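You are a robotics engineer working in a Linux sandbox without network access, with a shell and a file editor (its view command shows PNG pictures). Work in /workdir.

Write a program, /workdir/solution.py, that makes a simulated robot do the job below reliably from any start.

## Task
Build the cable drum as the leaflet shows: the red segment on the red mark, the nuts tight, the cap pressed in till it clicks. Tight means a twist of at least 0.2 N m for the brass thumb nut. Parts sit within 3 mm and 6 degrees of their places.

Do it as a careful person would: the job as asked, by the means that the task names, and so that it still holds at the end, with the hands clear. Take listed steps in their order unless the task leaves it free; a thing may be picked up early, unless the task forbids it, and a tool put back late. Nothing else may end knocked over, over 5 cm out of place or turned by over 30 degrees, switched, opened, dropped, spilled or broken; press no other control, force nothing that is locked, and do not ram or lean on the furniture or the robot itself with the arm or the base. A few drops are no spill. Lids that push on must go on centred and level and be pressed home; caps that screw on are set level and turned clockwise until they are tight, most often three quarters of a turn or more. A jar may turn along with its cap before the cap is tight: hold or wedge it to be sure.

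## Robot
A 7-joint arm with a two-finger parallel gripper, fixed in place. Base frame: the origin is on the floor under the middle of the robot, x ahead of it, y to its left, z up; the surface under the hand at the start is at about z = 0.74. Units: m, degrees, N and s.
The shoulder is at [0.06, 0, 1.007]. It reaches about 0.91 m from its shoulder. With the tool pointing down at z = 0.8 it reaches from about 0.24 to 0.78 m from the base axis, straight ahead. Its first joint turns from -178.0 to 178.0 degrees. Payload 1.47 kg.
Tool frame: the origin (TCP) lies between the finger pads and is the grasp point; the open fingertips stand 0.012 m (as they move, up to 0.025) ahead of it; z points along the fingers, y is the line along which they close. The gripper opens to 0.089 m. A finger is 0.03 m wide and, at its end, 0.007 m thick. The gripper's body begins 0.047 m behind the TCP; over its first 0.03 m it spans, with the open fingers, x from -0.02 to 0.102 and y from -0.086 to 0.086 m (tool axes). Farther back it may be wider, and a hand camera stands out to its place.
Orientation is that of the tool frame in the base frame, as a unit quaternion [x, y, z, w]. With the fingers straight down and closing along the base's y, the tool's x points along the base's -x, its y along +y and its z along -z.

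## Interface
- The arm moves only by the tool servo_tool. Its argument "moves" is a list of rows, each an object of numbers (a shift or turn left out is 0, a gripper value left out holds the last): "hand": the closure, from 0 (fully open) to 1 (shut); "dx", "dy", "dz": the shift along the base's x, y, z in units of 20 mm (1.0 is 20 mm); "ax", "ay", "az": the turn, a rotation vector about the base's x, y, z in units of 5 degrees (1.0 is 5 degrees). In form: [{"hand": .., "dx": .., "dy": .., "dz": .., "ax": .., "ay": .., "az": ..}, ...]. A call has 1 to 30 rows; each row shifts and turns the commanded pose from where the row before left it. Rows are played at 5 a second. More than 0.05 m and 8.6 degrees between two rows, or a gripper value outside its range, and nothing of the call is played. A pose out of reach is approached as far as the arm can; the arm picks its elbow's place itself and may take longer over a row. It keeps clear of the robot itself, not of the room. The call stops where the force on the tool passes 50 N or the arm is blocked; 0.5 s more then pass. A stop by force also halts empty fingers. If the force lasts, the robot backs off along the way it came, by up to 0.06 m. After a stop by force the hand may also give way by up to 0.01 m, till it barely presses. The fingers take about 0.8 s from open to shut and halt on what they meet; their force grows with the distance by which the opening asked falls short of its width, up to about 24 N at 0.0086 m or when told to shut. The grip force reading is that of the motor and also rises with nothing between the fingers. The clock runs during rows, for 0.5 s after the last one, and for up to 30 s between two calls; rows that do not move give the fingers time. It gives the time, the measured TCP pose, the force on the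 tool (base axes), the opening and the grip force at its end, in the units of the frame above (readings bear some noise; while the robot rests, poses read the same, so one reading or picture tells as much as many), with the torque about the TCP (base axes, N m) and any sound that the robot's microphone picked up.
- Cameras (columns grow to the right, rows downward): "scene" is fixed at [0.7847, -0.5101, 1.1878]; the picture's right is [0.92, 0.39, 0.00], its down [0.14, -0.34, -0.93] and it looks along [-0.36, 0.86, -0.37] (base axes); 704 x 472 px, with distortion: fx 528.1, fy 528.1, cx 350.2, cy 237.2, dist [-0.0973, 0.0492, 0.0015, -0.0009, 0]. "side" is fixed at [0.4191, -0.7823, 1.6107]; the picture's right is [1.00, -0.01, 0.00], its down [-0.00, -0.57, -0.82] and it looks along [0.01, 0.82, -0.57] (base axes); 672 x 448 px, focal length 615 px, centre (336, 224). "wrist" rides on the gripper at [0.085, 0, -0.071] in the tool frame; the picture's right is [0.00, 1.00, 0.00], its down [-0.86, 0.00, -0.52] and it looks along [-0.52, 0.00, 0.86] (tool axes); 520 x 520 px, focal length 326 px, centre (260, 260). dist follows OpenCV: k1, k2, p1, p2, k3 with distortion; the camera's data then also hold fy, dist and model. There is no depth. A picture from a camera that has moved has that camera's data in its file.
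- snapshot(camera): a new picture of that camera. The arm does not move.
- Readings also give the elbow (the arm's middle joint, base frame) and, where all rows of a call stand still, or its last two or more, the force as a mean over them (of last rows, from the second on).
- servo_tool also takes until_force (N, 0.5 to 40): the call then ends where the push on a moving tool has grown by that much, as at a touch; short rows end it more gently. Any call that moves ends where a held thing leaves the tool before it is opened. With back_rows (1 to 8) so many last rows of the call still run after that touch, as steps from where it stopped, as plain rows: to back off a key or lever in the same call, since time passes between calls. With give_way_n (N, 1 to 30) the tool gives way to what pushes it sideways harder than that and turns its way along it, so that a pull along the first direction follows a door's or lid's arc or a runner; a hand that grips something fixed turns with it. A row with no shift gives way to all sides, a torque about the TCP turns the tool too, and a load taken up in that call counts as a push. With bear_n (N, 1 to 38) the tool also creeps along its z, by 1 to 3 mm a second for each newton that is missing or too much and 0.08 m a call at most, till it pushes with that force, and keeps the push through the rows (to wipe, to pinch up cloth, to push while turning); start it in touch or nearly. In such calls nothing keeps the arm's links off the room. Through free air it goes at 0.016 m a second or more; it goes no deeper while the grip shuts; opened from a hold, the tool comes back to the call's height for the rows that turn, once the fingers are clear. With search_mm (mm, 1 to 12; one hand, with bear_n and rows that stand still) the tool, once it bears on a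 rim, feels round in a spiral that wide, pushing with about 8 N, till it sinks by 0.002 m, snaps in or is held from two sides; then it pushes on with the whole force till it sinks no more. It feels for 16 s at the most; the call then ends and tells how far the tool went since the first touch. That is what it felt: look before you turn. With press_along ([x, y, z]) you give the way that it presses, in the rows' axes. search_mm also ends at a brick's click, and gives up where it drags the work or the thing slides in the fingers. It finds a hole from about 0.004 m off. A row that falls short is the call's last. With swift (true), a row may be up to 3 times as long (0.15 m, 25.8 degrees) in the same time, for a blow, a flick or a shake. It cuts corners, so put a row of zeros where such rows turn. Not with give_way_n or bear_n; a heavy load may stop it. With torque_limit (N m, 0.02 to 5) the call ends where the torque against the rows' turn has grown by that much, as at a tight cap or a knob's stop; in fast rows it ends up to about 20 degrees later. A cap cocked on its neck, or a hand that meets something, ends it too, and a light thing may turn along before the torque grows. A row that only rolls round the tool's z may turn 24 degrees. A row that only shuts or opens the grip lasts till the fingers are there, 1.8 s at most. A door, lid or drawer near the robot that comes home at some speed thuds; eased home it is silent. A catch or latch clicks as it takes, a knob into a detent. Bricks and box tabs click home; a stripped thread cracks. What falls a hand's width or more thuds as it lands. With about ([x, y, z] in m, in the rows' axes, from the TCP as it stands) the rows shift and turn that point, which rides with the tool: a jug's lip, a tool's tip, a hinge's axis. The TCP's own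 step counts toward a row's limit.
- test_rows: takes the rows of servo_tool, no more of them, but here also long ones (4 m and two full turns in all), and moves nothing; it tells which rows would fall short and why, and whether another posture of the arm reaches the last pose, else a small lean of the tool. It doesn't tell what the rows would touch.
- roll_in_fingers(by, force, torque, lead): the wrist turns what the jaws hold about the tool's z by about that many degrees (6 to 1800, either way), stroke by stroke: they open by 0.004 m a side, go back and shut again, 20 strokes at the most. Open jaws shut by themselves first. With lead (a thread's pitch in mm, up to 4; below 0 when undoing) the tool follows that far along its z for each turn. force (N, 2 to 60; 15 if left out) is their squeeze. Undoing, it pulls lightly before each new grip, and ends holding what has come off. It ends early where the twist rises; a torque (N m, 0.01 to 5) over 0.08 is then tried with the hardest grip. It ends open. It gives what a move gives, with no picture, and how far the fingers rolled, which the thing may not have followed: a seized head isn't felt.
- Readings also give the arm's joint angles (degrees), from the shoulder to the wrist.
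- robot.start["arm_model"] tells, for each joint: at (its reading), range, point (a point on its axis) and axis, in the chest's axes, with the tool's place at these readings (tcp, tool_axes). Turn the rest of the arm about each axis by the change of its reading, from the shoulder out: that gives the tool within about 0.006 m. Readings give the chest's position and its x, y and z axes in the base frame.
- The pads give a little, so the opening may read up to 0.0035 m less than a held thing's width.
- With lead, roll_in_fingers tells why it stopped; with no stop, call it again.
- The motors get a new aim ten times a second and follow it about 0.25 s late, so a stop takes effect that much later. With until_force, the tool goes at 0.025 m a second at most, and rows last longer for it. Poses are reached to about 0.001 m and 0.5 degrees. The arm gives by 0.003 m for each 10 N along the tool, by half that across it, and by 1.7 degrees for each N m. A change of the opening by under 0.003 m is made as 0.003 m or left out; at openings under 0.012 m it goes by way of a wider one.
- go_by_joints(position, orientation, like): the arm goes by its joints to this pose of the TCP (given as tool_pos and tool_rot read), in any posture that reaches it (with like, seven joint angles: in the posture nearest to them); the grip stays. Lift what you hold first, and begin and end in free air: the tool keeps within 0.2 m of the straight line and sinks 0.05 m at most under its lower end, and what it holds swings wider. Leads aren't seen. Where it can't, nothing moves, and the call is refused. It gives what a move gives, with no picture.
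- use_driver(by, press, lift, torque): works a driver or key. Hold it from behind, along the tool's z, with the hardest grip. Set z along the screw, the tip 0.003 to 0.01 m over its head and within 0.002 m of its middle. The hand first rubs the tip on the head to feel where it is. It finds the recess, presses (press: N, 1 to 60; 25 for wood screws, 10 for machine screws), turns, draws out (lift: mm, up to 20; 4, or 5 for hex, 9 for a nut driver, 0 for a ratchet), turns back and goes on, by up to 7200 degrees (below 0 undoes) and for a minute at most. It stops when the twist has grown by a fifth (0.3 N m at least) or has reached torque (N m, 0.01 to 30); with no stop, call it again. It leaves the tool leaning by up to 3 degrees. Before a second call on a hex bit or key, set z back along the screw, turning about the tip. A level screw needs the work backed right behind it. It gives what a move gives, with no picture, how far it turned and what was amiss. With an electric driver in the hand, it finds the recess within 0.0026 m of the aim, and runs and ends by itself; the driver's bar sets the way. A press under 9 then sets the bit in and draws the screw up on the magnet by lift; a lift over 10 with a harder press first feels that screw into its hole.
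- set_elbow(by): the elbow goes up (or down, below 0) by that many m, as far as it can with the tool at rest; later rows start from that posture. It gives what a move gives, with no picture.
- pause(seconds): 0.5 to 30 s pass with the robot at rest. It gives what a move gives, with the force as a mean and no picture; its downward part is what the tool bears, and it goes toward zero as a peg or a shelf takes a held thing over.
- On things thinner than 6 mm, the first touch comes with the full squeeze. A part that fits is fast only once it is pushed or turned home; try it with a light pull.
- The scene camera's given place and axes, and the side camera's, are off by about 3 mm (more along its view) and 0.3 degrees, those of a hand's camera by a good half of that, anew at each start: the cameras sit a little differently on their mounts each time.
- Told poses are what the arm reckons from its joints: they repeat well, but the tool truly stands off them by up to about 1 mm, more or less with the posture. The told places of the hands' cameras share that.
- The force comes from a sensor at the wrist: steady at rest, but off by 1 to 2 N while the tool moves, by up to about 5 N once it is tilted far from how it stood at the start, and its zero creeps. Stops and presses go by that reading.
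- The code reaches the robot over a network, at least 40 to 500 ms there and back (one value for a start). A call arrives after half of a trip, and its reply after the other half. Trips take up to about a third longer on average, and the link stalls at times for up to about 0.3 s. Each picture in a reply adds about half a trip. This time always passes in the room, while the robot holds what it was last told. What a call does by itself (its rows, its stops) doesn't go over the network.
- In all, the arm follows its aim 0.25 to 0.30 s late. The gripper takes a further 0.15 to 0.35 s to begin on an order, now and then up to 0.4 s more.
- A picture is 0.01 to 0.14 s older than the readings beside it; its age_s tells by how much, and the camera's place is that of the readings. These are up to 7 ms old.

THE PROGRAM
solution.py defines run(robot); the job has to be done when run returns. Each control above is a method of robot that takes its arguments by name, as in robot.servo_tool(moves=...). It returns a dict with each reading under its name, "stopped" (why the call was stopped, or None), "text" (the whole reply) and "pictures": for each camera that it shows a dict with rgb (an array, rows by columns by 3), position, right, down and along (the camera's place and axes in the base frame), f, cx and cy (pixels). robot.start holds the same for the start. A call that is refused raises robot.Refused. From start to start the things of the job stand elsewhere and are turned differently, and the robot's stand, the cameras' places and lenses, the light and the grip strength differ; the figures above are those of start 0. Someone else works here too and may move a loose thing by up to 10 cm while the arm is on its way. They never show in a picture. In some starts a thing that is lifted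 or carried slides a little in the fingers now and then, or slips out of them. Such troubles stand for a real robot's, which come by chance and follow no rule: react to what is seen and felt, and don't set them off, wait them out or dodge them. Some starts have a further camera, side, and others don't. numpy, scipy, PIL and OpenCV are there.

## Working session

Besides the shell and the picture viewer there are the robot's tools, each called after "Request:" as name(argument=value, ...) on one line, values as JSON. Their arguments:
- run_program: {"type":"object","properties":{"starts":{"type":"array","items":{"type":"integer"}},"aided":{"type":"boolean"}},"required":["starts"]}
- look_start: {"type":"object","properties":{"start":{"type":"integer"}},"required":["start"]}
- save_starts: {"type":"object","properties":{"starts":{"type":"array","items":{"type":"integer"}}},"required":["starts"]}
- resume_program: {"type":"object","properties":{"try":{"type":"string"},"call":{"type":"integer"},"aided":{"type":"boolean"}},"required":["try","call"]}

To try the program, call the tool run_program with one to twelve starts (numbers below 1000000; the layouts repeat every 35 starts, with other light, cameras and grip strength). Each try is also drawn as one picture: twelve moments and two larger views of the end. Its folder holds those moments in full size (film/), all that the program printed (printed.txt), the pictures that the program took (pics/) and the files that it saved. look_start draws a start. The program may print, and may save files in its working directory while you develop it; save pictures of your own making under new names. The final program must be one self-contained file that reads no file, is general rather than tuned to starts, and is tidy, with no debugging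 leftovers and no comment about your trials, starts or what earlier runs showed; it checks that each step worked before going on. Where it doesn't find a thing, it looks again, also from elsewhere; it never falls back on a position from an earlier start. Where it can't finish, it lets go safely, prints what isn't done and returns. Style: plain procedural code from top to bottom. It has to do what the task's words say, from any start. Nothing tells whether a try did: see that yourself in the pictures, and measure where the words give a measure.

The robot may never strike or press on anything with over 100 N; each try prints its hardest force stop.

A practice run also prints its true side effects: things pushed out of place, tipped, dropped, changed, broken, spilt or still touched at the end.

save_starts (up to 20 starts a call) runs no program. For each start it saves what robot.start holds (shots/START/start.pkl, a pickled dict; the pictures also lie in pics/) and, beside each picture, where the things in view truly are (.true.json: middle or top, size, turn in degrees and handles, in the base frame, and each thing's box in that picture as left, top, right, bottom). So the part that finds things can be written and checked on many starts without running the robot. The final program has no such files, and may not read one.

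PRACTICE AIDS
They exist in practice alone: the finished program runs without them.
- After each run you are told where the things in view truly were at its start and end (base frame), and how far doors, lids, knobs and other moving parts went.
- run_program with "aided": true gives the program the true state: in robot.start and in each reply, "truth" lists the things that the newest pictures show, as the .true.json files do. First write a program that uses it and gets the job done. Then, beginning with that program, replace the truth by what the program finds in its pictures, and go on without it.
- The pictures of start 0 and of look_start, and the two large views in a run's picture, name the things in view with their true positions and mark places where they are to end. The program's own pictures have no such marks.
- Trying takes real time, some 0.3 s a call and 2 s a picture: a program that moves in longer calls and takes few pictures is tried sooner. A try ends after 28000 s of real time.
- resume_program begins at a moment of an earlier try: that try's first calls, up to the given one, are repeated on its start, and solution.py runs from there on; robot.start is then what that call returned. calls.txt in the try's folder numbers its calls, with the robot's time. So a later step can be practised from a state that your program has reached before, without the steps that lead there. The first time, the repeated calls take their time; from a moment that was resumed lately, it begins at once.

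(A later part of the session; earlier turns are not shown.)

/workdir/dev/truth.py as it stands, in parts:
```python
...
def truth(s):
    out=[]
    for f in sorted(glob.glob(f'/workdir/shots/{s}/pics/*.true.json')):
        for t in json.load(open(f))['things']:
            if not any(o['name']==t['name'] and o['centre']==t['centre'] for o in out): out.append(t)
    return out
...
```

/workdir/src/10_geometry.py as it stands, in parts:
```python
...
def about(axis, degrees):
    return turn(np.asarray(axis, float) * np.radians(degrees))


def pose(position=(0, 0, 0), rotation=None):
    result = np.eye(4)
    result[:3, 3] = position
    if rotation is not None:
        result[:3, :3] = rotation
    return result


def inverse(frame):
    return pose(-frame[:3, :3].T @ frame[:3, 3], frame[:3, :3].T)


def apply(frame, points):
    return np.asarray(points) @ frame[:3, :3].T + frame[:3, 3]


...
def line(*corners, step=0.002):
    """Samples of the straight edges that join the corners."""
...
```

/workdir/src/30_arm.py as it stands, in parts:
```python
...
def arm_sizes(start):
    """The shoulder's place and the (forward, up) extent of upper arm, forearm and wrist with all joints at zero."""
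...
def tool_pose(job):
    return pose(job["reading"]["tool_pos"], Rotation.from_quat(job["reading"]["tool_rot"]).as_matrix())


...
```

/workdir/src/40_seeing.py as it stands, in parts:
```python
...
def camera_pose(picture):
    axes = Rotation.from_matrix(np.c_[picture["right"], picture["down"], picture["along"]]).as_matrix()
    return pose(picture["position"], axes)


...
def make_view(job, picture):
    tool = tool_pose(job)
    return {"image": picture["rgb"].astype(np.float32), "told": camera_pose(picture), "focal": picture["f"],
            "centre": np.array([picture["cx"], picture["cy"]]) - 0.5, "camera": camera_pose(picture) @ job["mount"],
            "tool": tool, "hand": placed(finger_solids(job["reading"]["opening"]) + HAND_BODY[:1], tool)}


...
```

```bash
cd /workdir && cat dev/core0.py dev/dims.py dev/x_collect.py dev/build.sh dev/m.py dev/truth.py dev/tab.py dev/x_base.py; ls pics start0/pics shots/0 shots/0/pics
```

```text
exec(open('/workdir/src/00_head.py').read()); exec(open('/workdir/src/10_geometry.py').read())
import pickle,glob,os
np.set_printoptions(precision=3,suppress=True,linewidth=200)
def project(view,cam,P):
    L=(P-cam[:3,3])@cam[:3,:3]; return L[...,:2]/L[...,2:]*view['f']+view['c']
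def find_edges(view,pix,nor,reach):
    steps=np.arange(-reach-1.5,reach+1.6,0.5); tan=nor[:,::-1]*[1,-1]
    prof=0
    for s in (-1,0,1):
        g=((pix+s*tan)[:,None]+steps[:,None]*nor[:,None]).astype(np.float32)
        prof=prof+cv2.remap(view['img'],g[...,0],g[...,1],cv2.INTER_LINEAR,borderMode=cv2.BORDER_REPLICATE)/3
    d=(prof[:,4:]+prof[:,3:-1]-prof[:,1:-3]-prof[:,:-4]); d=np.sqrt((d**2).mean(2))/(prof.mean((1,2))[:,None]+30)
    st=steps[2:-2]; mid=d[:,1:-1]
    peak=(mid>=d[:,:-2])&(mid>d[:,2:])
    k=(peak*np.minimum(mid,0.5+.1*mid)*np.exp(-.5*(st[1:-1]/reach)**2)).argmax(1); i=np.arange(len(k))
    a,b,c=d[i,k],d[i,k+1],d[i,k+2]
    off=st[k+1]+0.25*(a-c)/np.minimum(a-2*b+c,-1e-6)
    return off,b*peak[i,k]
def mkview(p): return dict(img=p['rgb'].astype(np.float32),f=p['f'],c=np.array([p['cx'],p['cy']]),cam=pose(p['position'],Rotation.from_matrix(np.c_[p['right'],p['down'],p['along']]).as_matrix()))
exec(open('/workdir/dev/core0.py').read())
SH=pickle.load(open('/workdir/runs/004_start0/shots.pkl','rb'))
fs=sorted(glob.glob('/workdir/runs/004_start0/pics/*.png'))[3:]
VW={os.path.basename(f)[:3]:mkview(s['pic']) for f,s in zip(fs,SH) if 'wrist' in f}
B=about(Z,-45)
D=dict(hx=0,hy=0,hz=0,hyaw=0,zd=30,R=100,rp=78.5,ap=18,pr=2.9,pt=2.2,ph=44,rs=55,sr=4,stp=3.2,sh=84,tr=15,ti=12.5,th=90,t0=44.5,t1=69.5,tw=11,m0=94,mw=12,
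 cx=0,cy=0,cz=0,rx=0,ry=0,rz=0,f=0,ox=0,oy=0,
 kx=255,ky=0,kz=0,kyaw=0,kR=100,kt=14,bo=21,bi=15.5,bt=28,hr=4.6,ro=11,ri=8,ar=3.6,ap2=78.5)
def N(f,n,*a,**k):
    return f(*a,**k)
def rimn(r,z,at,n): return rim(r,z,at,step=r*2*np.pi/(n+.5))
def linen(a,b,n): return line(a,b,step=norm(np.array(a)-b)/(n+.5))
def walln(r,a,b,at,n): return wall(r,a,b,at,step=(b-a)/(n+.5))
def hub(d):
    m={k:v*MM for k,v in d.items()}; zd=m['zd']
    pins=[polar(m['rp'],30+60*k+s*d['ap']) for k in range(6) for s in(-1,1)]; studs=[polar(m['rs'],120*k) for k in range(3)]
    sol=[disc(m['R'],zd-.006,zd),disc(m['tr'],zd,m['th'])]+[disc(m['pr'],zd,m['ph'],p) for p in pins]+[disc(m['sr'],zd,m['sh'],p) for p in studs]
    a,b,c=(0,-m['t1'],zd),(m['tw'],-m['t0'],zd),(-m['tw'],-m['t0'],zd)
    e=[rimn(m['R'],zd,(0,0),200),rimn(m['tr'],m['th'],(0,0),40),rimn(m['ti'],m['th'],(0,0),40),linen(a,b,10),linen(b,c,10),linen(c,a,10),linen((-m['mw'],-m['m0'],zd),(m['mw'],-m['m0'],zd),10)]+[linen((s*m['mw'],-m['m0'],zd),(s*m['mw'],-.099,zd),3) for s in(-1,1)]+[rimn(m['pt'],m['ph'],p,12) for p in pins]+[rimn(m['stp'],m['sh'],p,12) for p in studs]
    w=[walln(m['tr'],zd,m['th'],(0,0),20)]+[walln(m['pr'],zd+.002,m['ph']-.003,p,4) for p in pins]+[walln(m['sr'],zd+.002,m['sh']-.003,p,20) for p in studs]
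    return model(sol,e,w),pose(np.array([.507,.316,.753])+B@[m['hx'],m['hy'],m['hz']],B@about(Z,d['hyaw']))
def cheek(d):
    m={k:v*MM for k,v in d.items()}; z=m['kt']; an=(0,-m['ap2'])
    sol=[disc(m['kR'],z-.006,z),disc(m['bo'],z,m['bt'])]
    e=[rimn(m['kR'],z,(0,0),200),rimn(m['bo'],m['bt'],(0,0),50),rimn(m['bi'],m['bt'],(0,0),50),rimn(m['ro'],z,an,30),rimn(m['ri'],z,an,30),rimn(m['ar'],z,an,14)]+[rimn(m['hr'],z,polar(m['rs'],120*k),14) for k in range(3)]
    return model(sol,e,[walln(m['bo'],z,m['bt'],(0,0),6)]),pose(np.array([.507,.316,.753])+B@[m['kx'],m['ky'],m['kz']],B@about(Z,d['kyaw']))
def camera(v,d,n):
    c=v['cam']@pose(np.array([d['cx'],d['cy'],d['cz']])*MM,turn(np.radians([d['rx'],d['ry'],d['rz']])))
    if n+'x' in d: c=nudged(c,np.r_[np.array([d[n+a] for a in 'xyz'])*MM,0,0,0])
    return dict(v,f=v['f']*(1+d['f']/100),c=v['c']+[d['ox'],d['oy']]),c
def solve(D,jobs,free,reaches,prior={},draw=None):
    for reach in reaches:
        obs=[]
        for fn,names in jobs:
            sh,T=fn(D)
            for n in names:
                v,c=camera(VW[n],D,n); P,Tn=alledges(sh,T,c[:3,3])
                eye=apply(inverse(T),c[:3,3]); ok=~hidden(P,eye,sh['solids'],-.0001)
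                pix=project(v,c,apply(T,P)); t=project(v,c,apply(T,P+Tn*1e-4))-pix; t/=norm(t,axis=1,keepdims=True)+1e-12; nor=t[:,::-1]*[1,-1]
                ok&=(pix>4).all(1)&(pix<515).all(1)&(pix[:,1]<495)&~((pix[:,1]>305)&(abs(pix[:,0]-263)>110))
                off,s=find_edges(v,pix,nor,reach); ok&=s>.06
                obs.append((fn,n,ok,(pix+nor*off[:,None])[ok],nor[ok],np.minimum(s[ok]/.3,1)))
        def res(d):
            out=[];M={fn:fn(d) for fn,_ in jobs}
            for fn,n,ok,q,nor,w in obs:
                sh,T=M[fn]; v,c=camera(VW[n],d,n); P,_=alledges(sh,T,c[:3,3])
                out.append(((project(v,c,apply(T,P[ok]))-q)*nor).sum(1))
            return np.concatenate(out)
        r=res(D); W=np.concatenate([o[5] for o in obs]); J=np.array([(res({**D,k:D[k]+.01})-r)/.01 for k in free]).T
        dx=np.zeros(len(free)); pw=np.array([1/prior.get(k,(0,30))[1]**2 for k in free]); p0=np.array([D[k]-prior.get(k,(D[k],))[0] for k in free])
        for it in range(6):
            w=W/(1+((r+J@dx)/(reach*.25))**2)
            H=J.T@(J*w[:,None])+np.diag(pw); dx=-np.linalg.solve(H,J.T@(w*r)+pw*p0)
        for k,x in zip(free,dx): D[k]+=x
        print(reach,len(r),'med',np.median(abs(r+J@dx)).round(3))
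    print({k:round(float(D[k]),2) for k in free})
    if draw:
        ims=[]
        for fn,n,ok,q,nor,w in obs:
            if n in draw:
                sh,T=fn(D); v,c=camera(VW[n],D,n); P,_=alledges(sh,T,c[:3,3]); P=P[~hidden(P,apply(inverse(T),c[:3,3]),sh['solids'],-.0001)]
                pix=project(v,c,apply(T,P)); lo=np.maximum(pix.min(0)-10,0).astype(int); hi=np.minimum(pix.max(0)+10,520).astype(int); k=int(min(8,900//(hi-lo).max()))
                im=cv2.resize(v['img'][lo[1]:hi[1],lo[0]:hi[0],::-1].astype(np.uint8),None,fx=k,fy=k,interpolation=cv2.INTER_CUBIC)
                for p in ((pix-lo+.5)*k-.5): cv2.circle(im,tuple(np.round(p).astype(int)),1,(0,255,0),-1)
                ims.append(im)
        H=max(i.shape[0] for i in ims); cv2.imwrite('/workdir/view/a.png',np.hstack([cv2.copyMakeBorder(i,0,H-i.shape[0],0,0,0) for i in ims]))
def alledges(shape,frame,eye):
    eye = apply(inverse(frame), eye)
    centres, radii = shape["walls"][:, :3], shape["walls"][:, 3:]
    toward = (eye - centres) * [1, 1, 0]
    away = norm(toward, axis=1, keepdims=True) + 1e-9
    cos = np.minimum(radii / away, 1)
    across = np.cross(toward, Z) / away * np.sqrt(1 - cos ** 2) * radii
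    centres = centres + toward / away * cos * radii
    sides = np.vstack([centres + across, centres - across])
    e = np.vstack([shape["edges"], np.c_[sides, np.tile(Z, (len(sides), 1))]])
    return e[:,:3],e[:,3:]
if __name__=='__main__':
    HV='021 031 033 036 038 041 043 046 048 051'.split(); KV='053 056 058 061 064'.split()
    D.update(cx=-2.3,ox=-.5,oy=-.5)
    jobs=[(hub,HV),(cheek,KV)]
    base='hx hy hz hyaw cx cy cz rx ry rz kx ky kz kyaw'.split()
    solve(D,jobs,base,[10,8,6,4,3])
    fr=base+'f rp ap pr pt ph rs sr stp sh tr ti th t0 t1 tw m0 mw bo bi bt hr ro ri ar ap2'.split()
    solve(D,jobs,fr,[4,3,3,2,2])
    pr={}
    for n in HV+KV:
        for a in 'xyz': D[n+a]=0; pr[n+a]=(0,.1)
    solve(D,jobs,fr+list(pr),[2,2,1.5],pr,draw=['038','058'])
    pickle.dump(D,open('/workdir/dev/D.pkl','wb'))

import pickle,time
def run(robot):
    st=robot.start
    job=dict(robot=robot,reading=st,arm=arm_sizes(st),parts=[],held=None,mount=np.eye(4))
    job['camera_on_tool']=inverse(tool_pose(job))@camera_pose(st['pictures']['wrist'])
    T=st['truth']; T=T['things'] if isinstance(T,dict) else T
    ch=[t for t in T if t['name']=='top drum cheek'][0]
    B=about(Z,-45); K=job['kit']=pose(np.r_[ch['centre'][:2],.7533]-B@[.255,0,0],B)
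    job['parts']=[dict(kind='cheek',pose=K@pose((.255,0,.013)))]
    data=[]
    def shot(tag,target,away,wish=Z,heading=None):
        t0=time.process_time()
        goal=viewpoint(job,target,away,wish,heading)
        if goal is None: print(tag,'NO VIEWPOINT'); return
        ok=travel(job,goal)
        r=robot.snapshot(camera='wrist'); p=r['pictures']['wrist']
        data.append(dict(tag=tag,reading={k:v for k,v in job['reading'].items() if k not in('pictures','truth')},pic=p,truth=r['truth']))
        e=difference(goal,tool_pose(job))
        if not ok or VERB: print(tag,ok,np.round(e[:3]*1e3,1),job['reading']['t'],job['reading']['joint angles'],solve_arm(job,[goal])[0][0].round(),round(time.process_time()-t0,2))
    VERB=False
    hub=apply(K,(0,0,.04))
    shot('hub',hub,.26,Z,B@Y)
    shot('hub',hub,.2,unit(B@(1,0,1.5)),B@X)
    shot('hub',hub,.2,unit(B@(-1,0,1.5)),-B@X)
    shot("hub",hub,.17,unit(B@(0,1,3.)),B@Y)
    for x,y in [(-.2,.06),(-.36,.06),(-.38,-.13),(-.22,-.14),(-.06,-.15),(.1,-.15),(.26,-.13),(.4,-.1)]:
        shot('survey',apply(K,(x,y,0)),.28,Z,B@Y)
    odd=[t for t in T if t['tilt']>20 or (t['name']=='anchor pin' and (t['tilt']>2 or t['centre'][2]<.7755))]
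    odd.sort(key=lambda t:t['name']=='spacer sleeve')
    for t in odd[:3]:
        shot('close '+t['name'],np.array(t['centre']),.16)
        shot('close '+t['name'],np.array(t['centre']),.14,unit(B@(1,-.6,1.3)))
    pickle.dump(data,open('data.pkl','wb'))
    print('done',len(data),job['reading']['t'])
#!/bin/bash
# build.sh [extra.py]: concatenates src/*.py (and an experiment whose run() overrides) into solution.py
cd /workdir; cat src/*.py $@ > solution.py; python3 -m py_compile solution.py
#!/usr/bin/env python3
import sys,cv2,numpy as np,os
# m.py out cols scale files...
out,cols,scale=sys.argv[1],int(sys.argv[2]),float(sys.argv[3]); fs=sys.argv[4:]
ims=[]
for f in fs:
    im=cv2.imread(f); im=cv2.resize(im,None,fx=scale,fy=scale,interpolation=cv2.INTER_CUBIC if scale>1 else cv2.INTER_AREA)
    cv2.putText(im,os.path.basename(f)[:-4],(3,14),0,0.5,(0,255,255),1); ims.append(im)
H=max(i.shape[0] for i in ims);W=max(i.shape[1] for i in ims)
rows=(len(ims)+cols-1)//cols
M=np.zeros((rows*H,cols*W,3),np.uint8)
for k,i in enumerate(ims): M[k//cols*H:k//cols*H+i.shape[0],k%cols*W:k%cols*W+i.shape[1]]=i
cv2.imwrite(out,M)
import pickle,json,glob,numpy as np
def truth(s):
    out=[]
    for f in sorted(glob.glob(f'/workdir/shots/{s}/pics/*.true.json')):
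        for t in json.load(open(f))['things']:
            if not any(o['name']==t['name'] and o['centre']==t['centre'] for o in out): out.append(t)
    return out
if __name__=='__main__':
  names=set()
  for s in range(35):
    st=pickle.load(open(f'/workdir/shots/{s}/start.pkl','rb'))
    T=truth(s)
    names|={t['name'] for t in T}
    hub=[t for t in T if t['name']=='drum hub']
    ch=[t for t in T if t['name']=='top drum cheek']
    w=st['pictures']['wrist']
    print(s,len(st['pictures']),st['tool_pos'],'hub',(hub[0]['centre'],hub[0]['yaw']) if hub else None,'ch',(ch[0]['centre'],ch[0]['yaw']) if ch else None,len(T),w['f'],w.get('dist'), round(st['arm_model']['point'][0][0],3), st['chest position'])
  print(names)
import sys; sys.path.insert(0,'dev')
from truth import *
# board frame: origin at hub, u along the board (toward the cheek), v away from robot
u=np.array([1,-1])/2**.5; v=np.array([1,1])/2**.5
for s in range(35):
    T=truth(s)
    ch=[t for t in T if t['name']=='top drum cheek'][0]
    hub=np.array(ch['centre'][:2])-0.255*u
    out=[]
    for n,a in [('red rim segment','R'),('white rim segment','W'),('spacer sleeve','S'),('brass thumb nut','N'),('anchor pin','P'),('shaft cap','C')]:
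        for t in T:
            if t['name']==n:
                d=np.array(t['centre'][:2])-hub
                out.append(f"{a}({d@u*1000:.0f},{d@v*1000:.0f},{t['centre'][2]*1000-753:.0f}"+(f",y{t['yaw']+45:.0f}" if a in'RW' or t['tilt'] else '')+(f",T{t['tilt']}" if t['tilt'] else '')+')')
    print(s,' '.join(out))
    for t in T:
        if t['name'] in('drum parts board',) and s<16: print('   ',t, (np.array(t['centre'][:2])-hub)@u,(np.array(t['centre'][:2])-hub)@v)
import numpy as np, pickle, time
from scipy.spatial.transform import Rotation as Rot
np.set_printoptions(precision=4,suppress=True,linewidth=200)
S={}
U=np.array([1,-1,0])/2**.5; V=np.array([1,1,0])/2**.5; Z=np.array([0,0,1.])
def call(name,**k):
    r=getattr(S['robot'],name)(**k)
    if 'tool_pos' in r: S['r']=r
    return r
def pose():
    r=S['r']; return np.array(r['tool_pos']),Rot.from_quat(r['tool_rot'])
def brief(r):
    return f"t{r['t']} p{r['tool_pos']} F{r['wrist_force']} T{r['torque']} op{r['opening']} g{r['grasp_force']} q{r['joint angles']} stop={r['stopped']} {r.get('sound','')}"
def go(p,R=None,hand=None,step=.03,ang=7,show=True,**kw):
    p0,R0=pose()
    if R is None: R=R0
    d=np.array(p)-p0; w=(R*R0.inv()).as_rotvec(degrees=True)
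    n=int(max(1,np.ceil(np.linalg.norm(d)/step),np.ceil(np.linalg.norm(w)/ang)))
    row=dict(dx=d[0]/n/.02,dy=d[1]/n/.02,dz=d[2]/n/.02,ax=w[0]/n/5,ay=w[1]/n/5,az=w[2]/n/5)
    if hand is not None: row['hand']=hand
    r=call('servo_tool',moves=[row]*n,**kw)
    p1,R1=pose()
    if show: print('go err',np.round((p1-p)*1e3,1),np.round((R1*R.inv()).as_rotvec(degrees=True),2),brief(r))
    return r
def ori(x,z):
    z=np.array(z)/np.linalg.norm(z); x=np.array(x)-z*(x@z); x/=np.linalg.norm(x)
    return Rot.from_matrix(np.c_[x,np.cross(z,x),z])
def down(yaw,tilt=0):
    "yaw: direction of tool x in degrees; tilt>0 camera up"
    return Rot.from_euler('z',yaw,degrees=True)*Rot.from_euler('y',-tilt,degrees=True)*Rot.from_euler('x',180,degrees=True)
SH=[]
def snap(cam='wrist',tag=''):
    r=S['robot'].snapshot(camera=cam); SH.append(dict(tag=tag,r={k:v for k,v in S['r'].items() if k!='pictures'},pic=r['pictures'][cam],truth=r.get('truth')))
    pickle.dump(SH,open('shots.pkl','wb'))
    return r
def jump(p,R,like):
    try:
        r=call('go_by_joints',position=list(map(float,p)),orientation=list(map(float,R.as_quat())),like=like)
        p1,R1=pose()
        print('jump err',np.round((p1-p)*1e3,1),np.round((R1*R.inv()).as_rotvec(degrees=True),2),brief(r))
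        return r
    except S['robot'].Refused as e: print('refused',e)
pics:

shots/0:
pics
start.pkl

shots/0/pics:
000_scene.json
000_scene.png
000_scene.true.json
000_side.json
000_side.png
000_side.true.json
000_wrist.json
000_wrist.png
000_wrist.true.json

start0/pics:
000_scene.json
000_scene.png
000_side.json
000_side.png
000_wrist.json
000_wrist.png
```

View /workdir/start0/pics/000_scene.png

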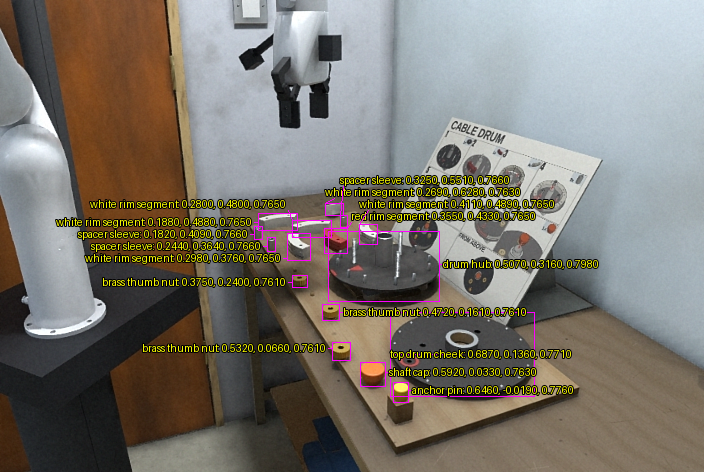

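```bash
cd /workdir && cat > dev/data.py <<'E'
import pickle,glob,re
def runs():
    fs=sorted(glob.glob('/workdir/runs/00[56]_start*/data.pkl'),key=lambda f:int(re.search(r'start(\d+)',f).group(1)))
    return {int(re.search(r'start(\d+)',f).group(1)):f for f in fs}
def load(s): return pickle.load(open(runs()[s],'rb'))
E
python3 - <<'E'
import sys; sys.path.insert(0,'dev')
from data import *
import cv2,numpy as np
for s in (18,7):
    D=load(s); print([d['tag'] for d in D])
    ims=[cv2.resize(d['pic']['rgb'][...,::-1],None,fx=.72,fy=.72,interpolation=cv2.INTER_AREA) for d in D[:16]]
    while len(ims)<16: ims.append(ims[0]*0)
    cv2.imwrite(f'view/s{s}.png',np.vstack([np.hstack(ims[k:k+4]) for k in range(0,16,4)]))
E
```

```text
['hub', 'hub', 'hub', 'hub', 'survey', 'survey', 'survey', 'survey', 'survey', 'survey', 'survey', 'survey', 'close white rim segment', 'close white rim segment', 'close brass thumb nut', 'close brass thumb nut', 'close spacer sleeve', 'close spacer sleeve']
['hub', 'hub', 'hub', 'hub', 'survey', 'survey', 'survey', 'survey', 'survey', 'survey', 'survey', 'survey', 'close brass thumb nut', 'close brass thumb nut', 'close spacer sleeve', 'close spacer sleeve']
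```

View /workdir/view/s18.png

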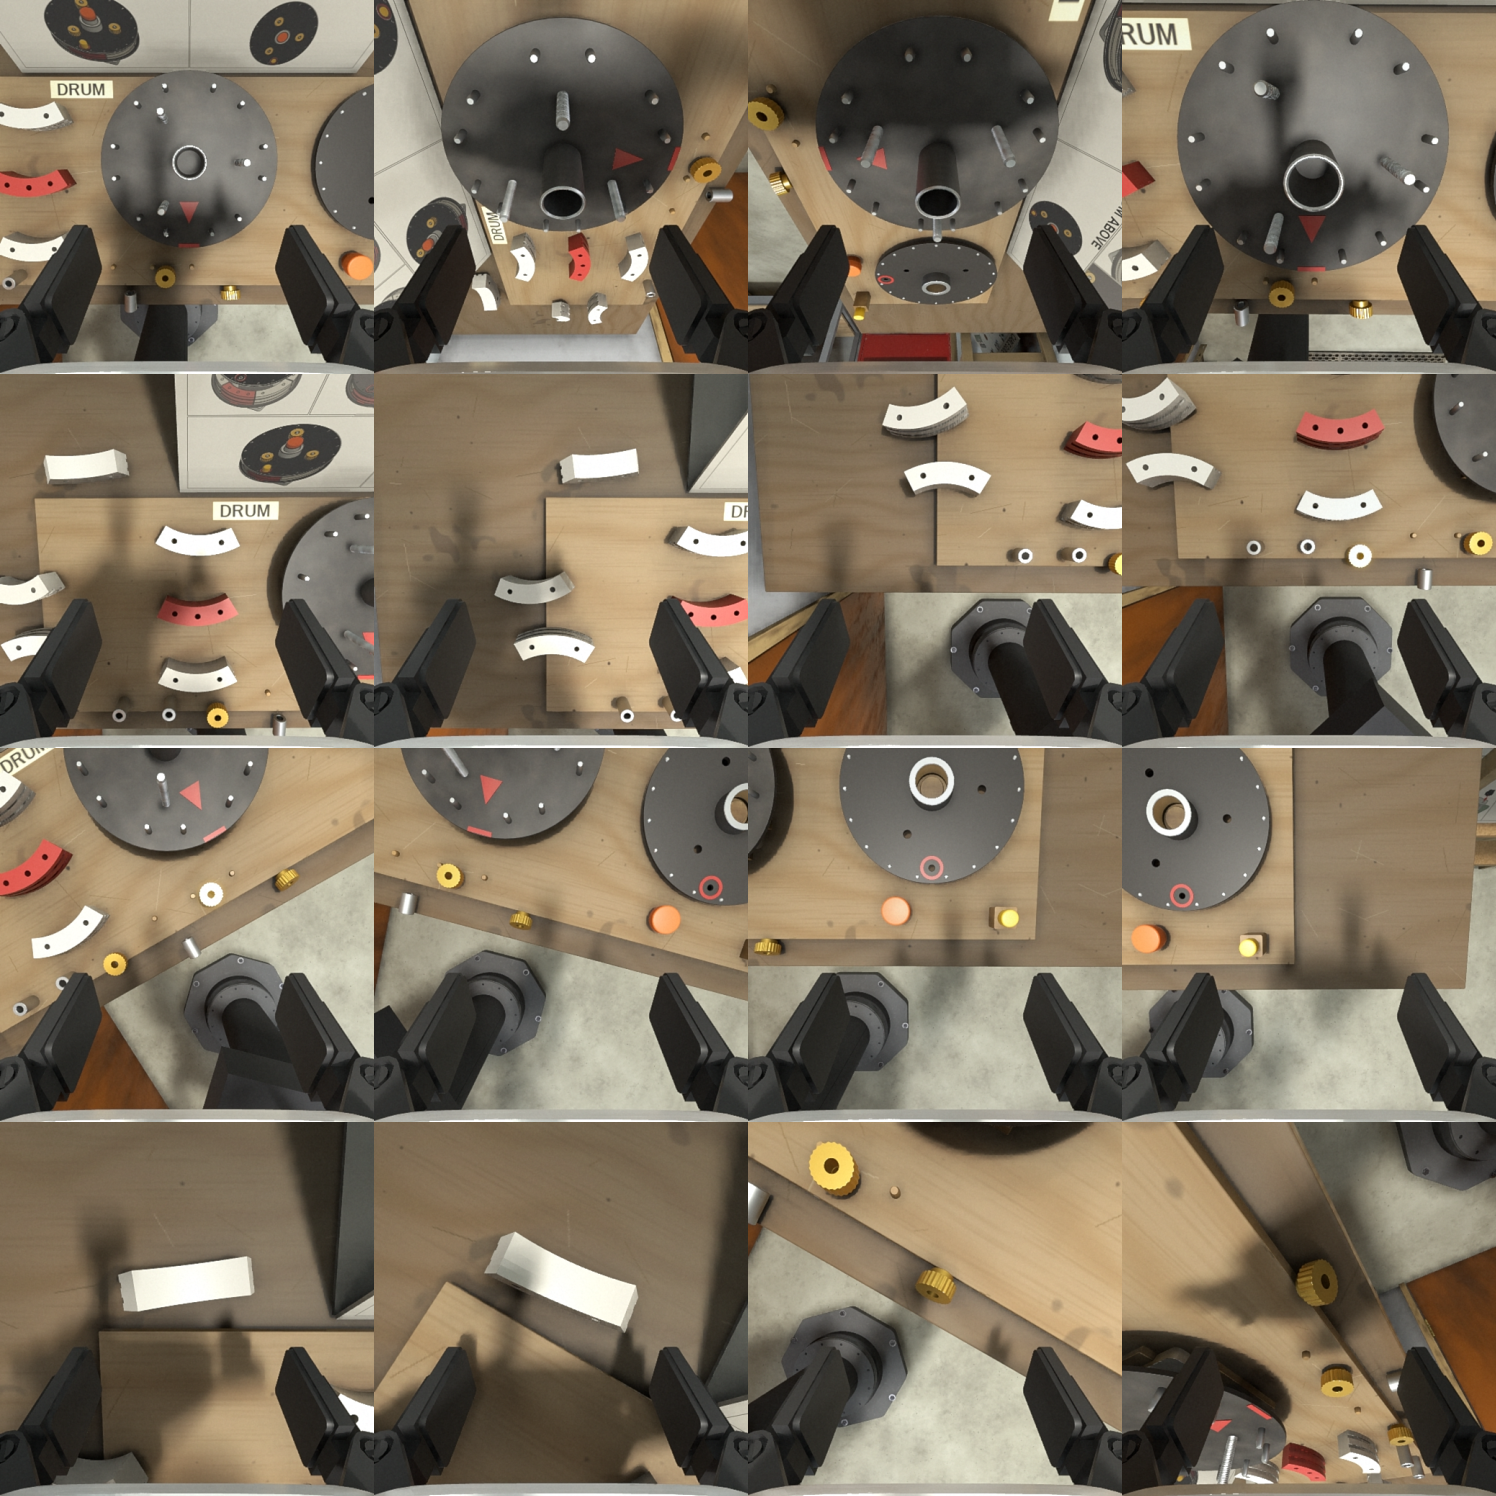

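```bash
cd /workdir && cat > dev/lib.py <<'E'
import glob,sys,os,pickle,time
sys.path.insert(0,'/workdir/dev')
for _f in sorted(glob.glob('/workdir/src/*.py')): exec(compile(open(_f).read(),_f,'exec'))
import data as DATA
np.set_printoptions(precision=3,suppress=True,linewidth=200)
B45=about(Z,-45)
KIND={'red rim segment':'red','white rim segment':'white','spacer sleeve':'sleeve','brass thumb nut':'nut','anchor pin':'pin','shaft cap':'cap','top drum cheek':'cheek'}
def things(t): return t['things'] if isinstance(t,dict) else t
def offline(s):
    "job and views from collected data"
    D=DATA.load(s); st=pickle.load(open(f'/workdir/shots/{s}/start.pkl','rb'))
    job=dict(robot=None,reading=st,arm=arm_sizes(st),parts=[],held=None,mount=np.eye(4))
    job['camera_on_tool']=inverse(tool_pose(job))@camera_pose(st['pictures']['wrist'])
    from truth import truth
    ch=[t for t in truth(s) if t['name']=='top drum cheek'][0]
    job['kit']=pose(np.r_[ch['centre'][:2],.7533]-B45@[.255,0,0],B45)
    V=[]
    for d in D:
        job['reading']=d['reading']; v=make_view(job,d['pic']); v['tag']=d['tag']; v['truth']=things(d['truth']); V.append(v)
    return job,V,st
E
python3 - <<'E'
exec(open('dev/lib.py').read())
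def pj(v,P):
    L=apply(inverse(v['camera']),P); return L[...,:2]/L[...,2:]*v['focal']+v['centre']
import matplotlib; 
E
python3 - <<'E'
exec(open('/workdir/dev/lib.py').read())
def pj(v,P):
    L=apply(inverse(v['camera']),P); return L[...,:2]/L[...,2:]*v['focal']+v['centre']
def lc(c): c=np.log(c+4.); return np.stack([c[...,0]-c[...,1],c[...,2]-c[...,1]],-1)
for s in DATA.runs():
    job,V,st=offline(s); out=[]
    def samp(P,views):
        r=[]
        for v in views:
            p=pj(v,apply(job['kit'],P)).round().astype(int); ok=(p>0).all(1)&(p[:,0]<519)&(p[:,1]<310)
            r.append(v['image'][p[ok,1],p[ok,0]])
        return np.vstack(r)
    S=[v for v in V if v['tag']=='survey']
    g=np.random.rand(500,3)
    for n,P in (('board',g*[.7,.25,0]-[.35,.15,0]),('table',g*[.1,.3,0]+[-.5,-.15,-.013]),('hub',g*[.12,.12,0]+[-.06,-.06,.035]),('leaf',g*[.4,.0,0]+[-.2,.14,.03])):
        c=samp(P,S+V[:1]); out.append(f"{n} {np.median(c,0).round()} {np.median(lc(c),0).round(2)}")
    print(s,*out)
E
```

```text
1 board [163. 132. 100.] [ 0.19 -0.29] table [126. 101.  75.] [ 0.21 -0.28] hub [114. 104.  93.] [ 0.08 -0.1 ] leaf [123.  99.  75.] [ 0.08 -0.13]
5 board [137. 112.  88.] [ 0.19 -0.27] table [107.  86.  65.] [ 0.2  -0.26] hub [95. 88. 81.] [ 0.08 -0.08] leaf [176. 164. 147.] [ 0.07 -0.1 ]
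7 board [157. 127.  97.] [ 0.19 -0.29] table [125. 100.  74.] [ 0.21 -0.27] hub [113. 103.  93.] [ 0.09 -0.09] leaf [201. 187. 165.] [ 0.07 -0.12]
11 board [155. 130. 105.] [ 0.16 -0.22] table [119.  99.  78.] [ 0.17 -0.23] hub [107. 102.  98.] [ 0.05 -0.04] leaf [189. 180. 166.] [ 0.04 -0.07]
17 board [169. 139. 116.] [ 0.17 -0.2 ] table [129. 108.  88.] [ 0.17 -0.18] hub [115. 108. 107.] [ 0.05 -0.01] leaf [215. 205. 195.] [ 0.05 -0.04]
18 board [158. 134. 107.] [ 0.14 -0.25] table [128. 109.  84.] [ 0.15 -0.23] hub [109. 106. 100.] [ 0.02 -0.06] leaf [188. 184. 169.] [ 0.02 -0.08]
19 board [137. 108.  81.] [ 0.2 -0.3] table [100.  80.  59.] [ 0.21 -0.28] hub [89. 81. 72.] [ 0.09 -0.1 ] leaf [183. 170. 150.] [ 0.07 -0.12]
20 board [151. 123. 100.] [ 0.18 -0.24] table [120.  98.  76.] [ 0.19 -0.23] hub [104.  96.  92.] [ 0.06 -0.05] leaf [193. 182. 169.] [ 0.05 -0.07]
25 board [155. 126.  99.] [ 0.18 -0.24] table [127. 102.  79.] [ 0.2  -0.24] hub [108.  99.  93.] [ 0.07 -0.06] leaf [183. 170. 156.] [ 0.07 -0.08]
27 board [154. 132. 103.] [ 0.15 -0.26] table [130. 110.  83.] [ 0.16 -0.25] hub [104.  99.  91.] [ 0.04 -0.08] leaf [199. 192. 172.] [ 0.03 -0.1 ]
30 board [145. 124. 102.] [ 0.15 -0.21] table [112.  95.  77.] [ 0.16 -0.2 ] hub [101.  97.  95.] [ 0.03 -0.02] leaf [134. 118. 106.] [ 0.03 -0.05]
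33 board [170. 147. 119.] [ 0.13 -0.23] table [134. 115.  90.] [ 0.14 -0.23] hub [115. 113. 108.] [ 0.02 -0.04] leaf [209. 206. 192.] [ 0.01 -0.07]
34 board [147. 121.  97.] [ 0.17 -0.24] table [118.  96.  74.] [ 0.19 -0.24] hub [103.  95.  90.] [ 0.07 -0.05] leaf [174. 164. 150.] [ 0.06 -0.08]Traceback (most recent call last):
  File "<stdin>", line 4, in <module>
ModuleNotFoundError: No module named 'matplotlib'
```

```bash
cd /workdir && python3 - <<'E'
exec(open('/workdir/dev/lib.py').read())
def pj(v,P):
    L=apply(inverse(v['camera']),P); return L[...,:2]/L[...,2:]*v['focal']+v['centre']
def lc(c): c=np.log(c+4.); return np.stack([c[...,0]-c[...,1],c[...,2]-c[...,1]],-1)
import collections
acc=collections.defaultdict(list)
for s in DATA.runs():
    job,V,st=offline(s)
    S=[v for v in V if v['tag']!='hub']
    g=np.random.rand(3000,3); P=g*[.7,.25,0]-[.35,.15,0]; r=[]
    for v in S:
        p=pj(v,apply(job['kit'],P)).round().astype(int); ok=(p>0).all(1)&(p[:,0]<519)&(p[:,1]<310); r.append(lc(cv2.GaussianBlur(v['image'],(0,0),1))[p[ok,1],p[ok,0]])
    w=np.median(np.vstack(r),0); acc['board'].append(np.vstack(r)-w)
    for v in S:
        C=lc(cv2.GaussianBlur(v['image'],(0,0),1))-w
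        for t in v['truth']:
            if t['name'] in KIND and t['name']!='top drum cheek':
                P=np.array(t['centre'])+(np.random.rand(60,3)-.5)*.012+([0,0,.012] if 'pin' in t['name'] and t['tilt']<20 else 0)
                p=pj(v,P).round().astype(int); ok=(p>0).all(1)&(p[:,0]<519)&(p[:,1]<310); acc[KIND[t['name']]].append(C[p[ok,1],p[ok,0]])
ims=[]
for k,a in acc.items():
    a=np.vstack(a); H=np.histogram2d(a[:,1],a[:,0],bins=(200,200),range=((-1.5,.5),(-.5,1.5)))[0][::-1]
    im=cv2.applyColorMap((np.log1p(H)/np.log1p(H.max())*255).astype(np.uint8),cv2.COLORMAP_JET); im=cv2.resize(im,None,fx=1.8,fy=1.8,interpolation=0)
    cv2.line(im,(90,0),(90,360),(255,255,255));cv2.line(im,(0,90),(360,90),(255,255,255)); cv2.putText(im,k,(200,340),0,.8,(255,255,255)); ims.append(im)
    print(k,np.percentile(a,[10,30,50,70,90],axis=0).T.round(2).tolist())
ims.append(ims[0]*0)
cv2.imwrite('view/a.png',np.vstack([np.hstack(ims[:4]),np.hstack(ims[4:8])]))
E
```

```text
board [[-0.12, -0.1, 0.0, 0.01, 0.03], [-0.04, -0.02, 0.0, 0.18, 0.2]]
red [[0.46, 0.5, 0.52, 0.68, 0.74], [0.14, 0.16, 0.17, 0.18, 0.18]]
white [[-0.18, -0.16, -0.14, -0.13, -0.12], [0.17, 0.19, 0.2, 0.21, 0.24]]
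sleeve [[-0.17, -0.15, -0.13, -0.08, 0.02], [-0.01, 0.14, 0.2, 0.22, 0.25]]
pin [[-0.17, -0.14, -0.11, -0.03, 0.05], [-0.66, -0.4, -0.25, -0.1, 0.11]]
nut [[-0.17, -0.1, 0.02, 0.07, 0.21], [-0.8, -0.54, -0.42, -0.11, 0.21]]
cap [[-0.0, 0.13, 0.18, 0.22, 0.32], [-0.25, -0.15, -0.09, -0.03, 0.04]]
```

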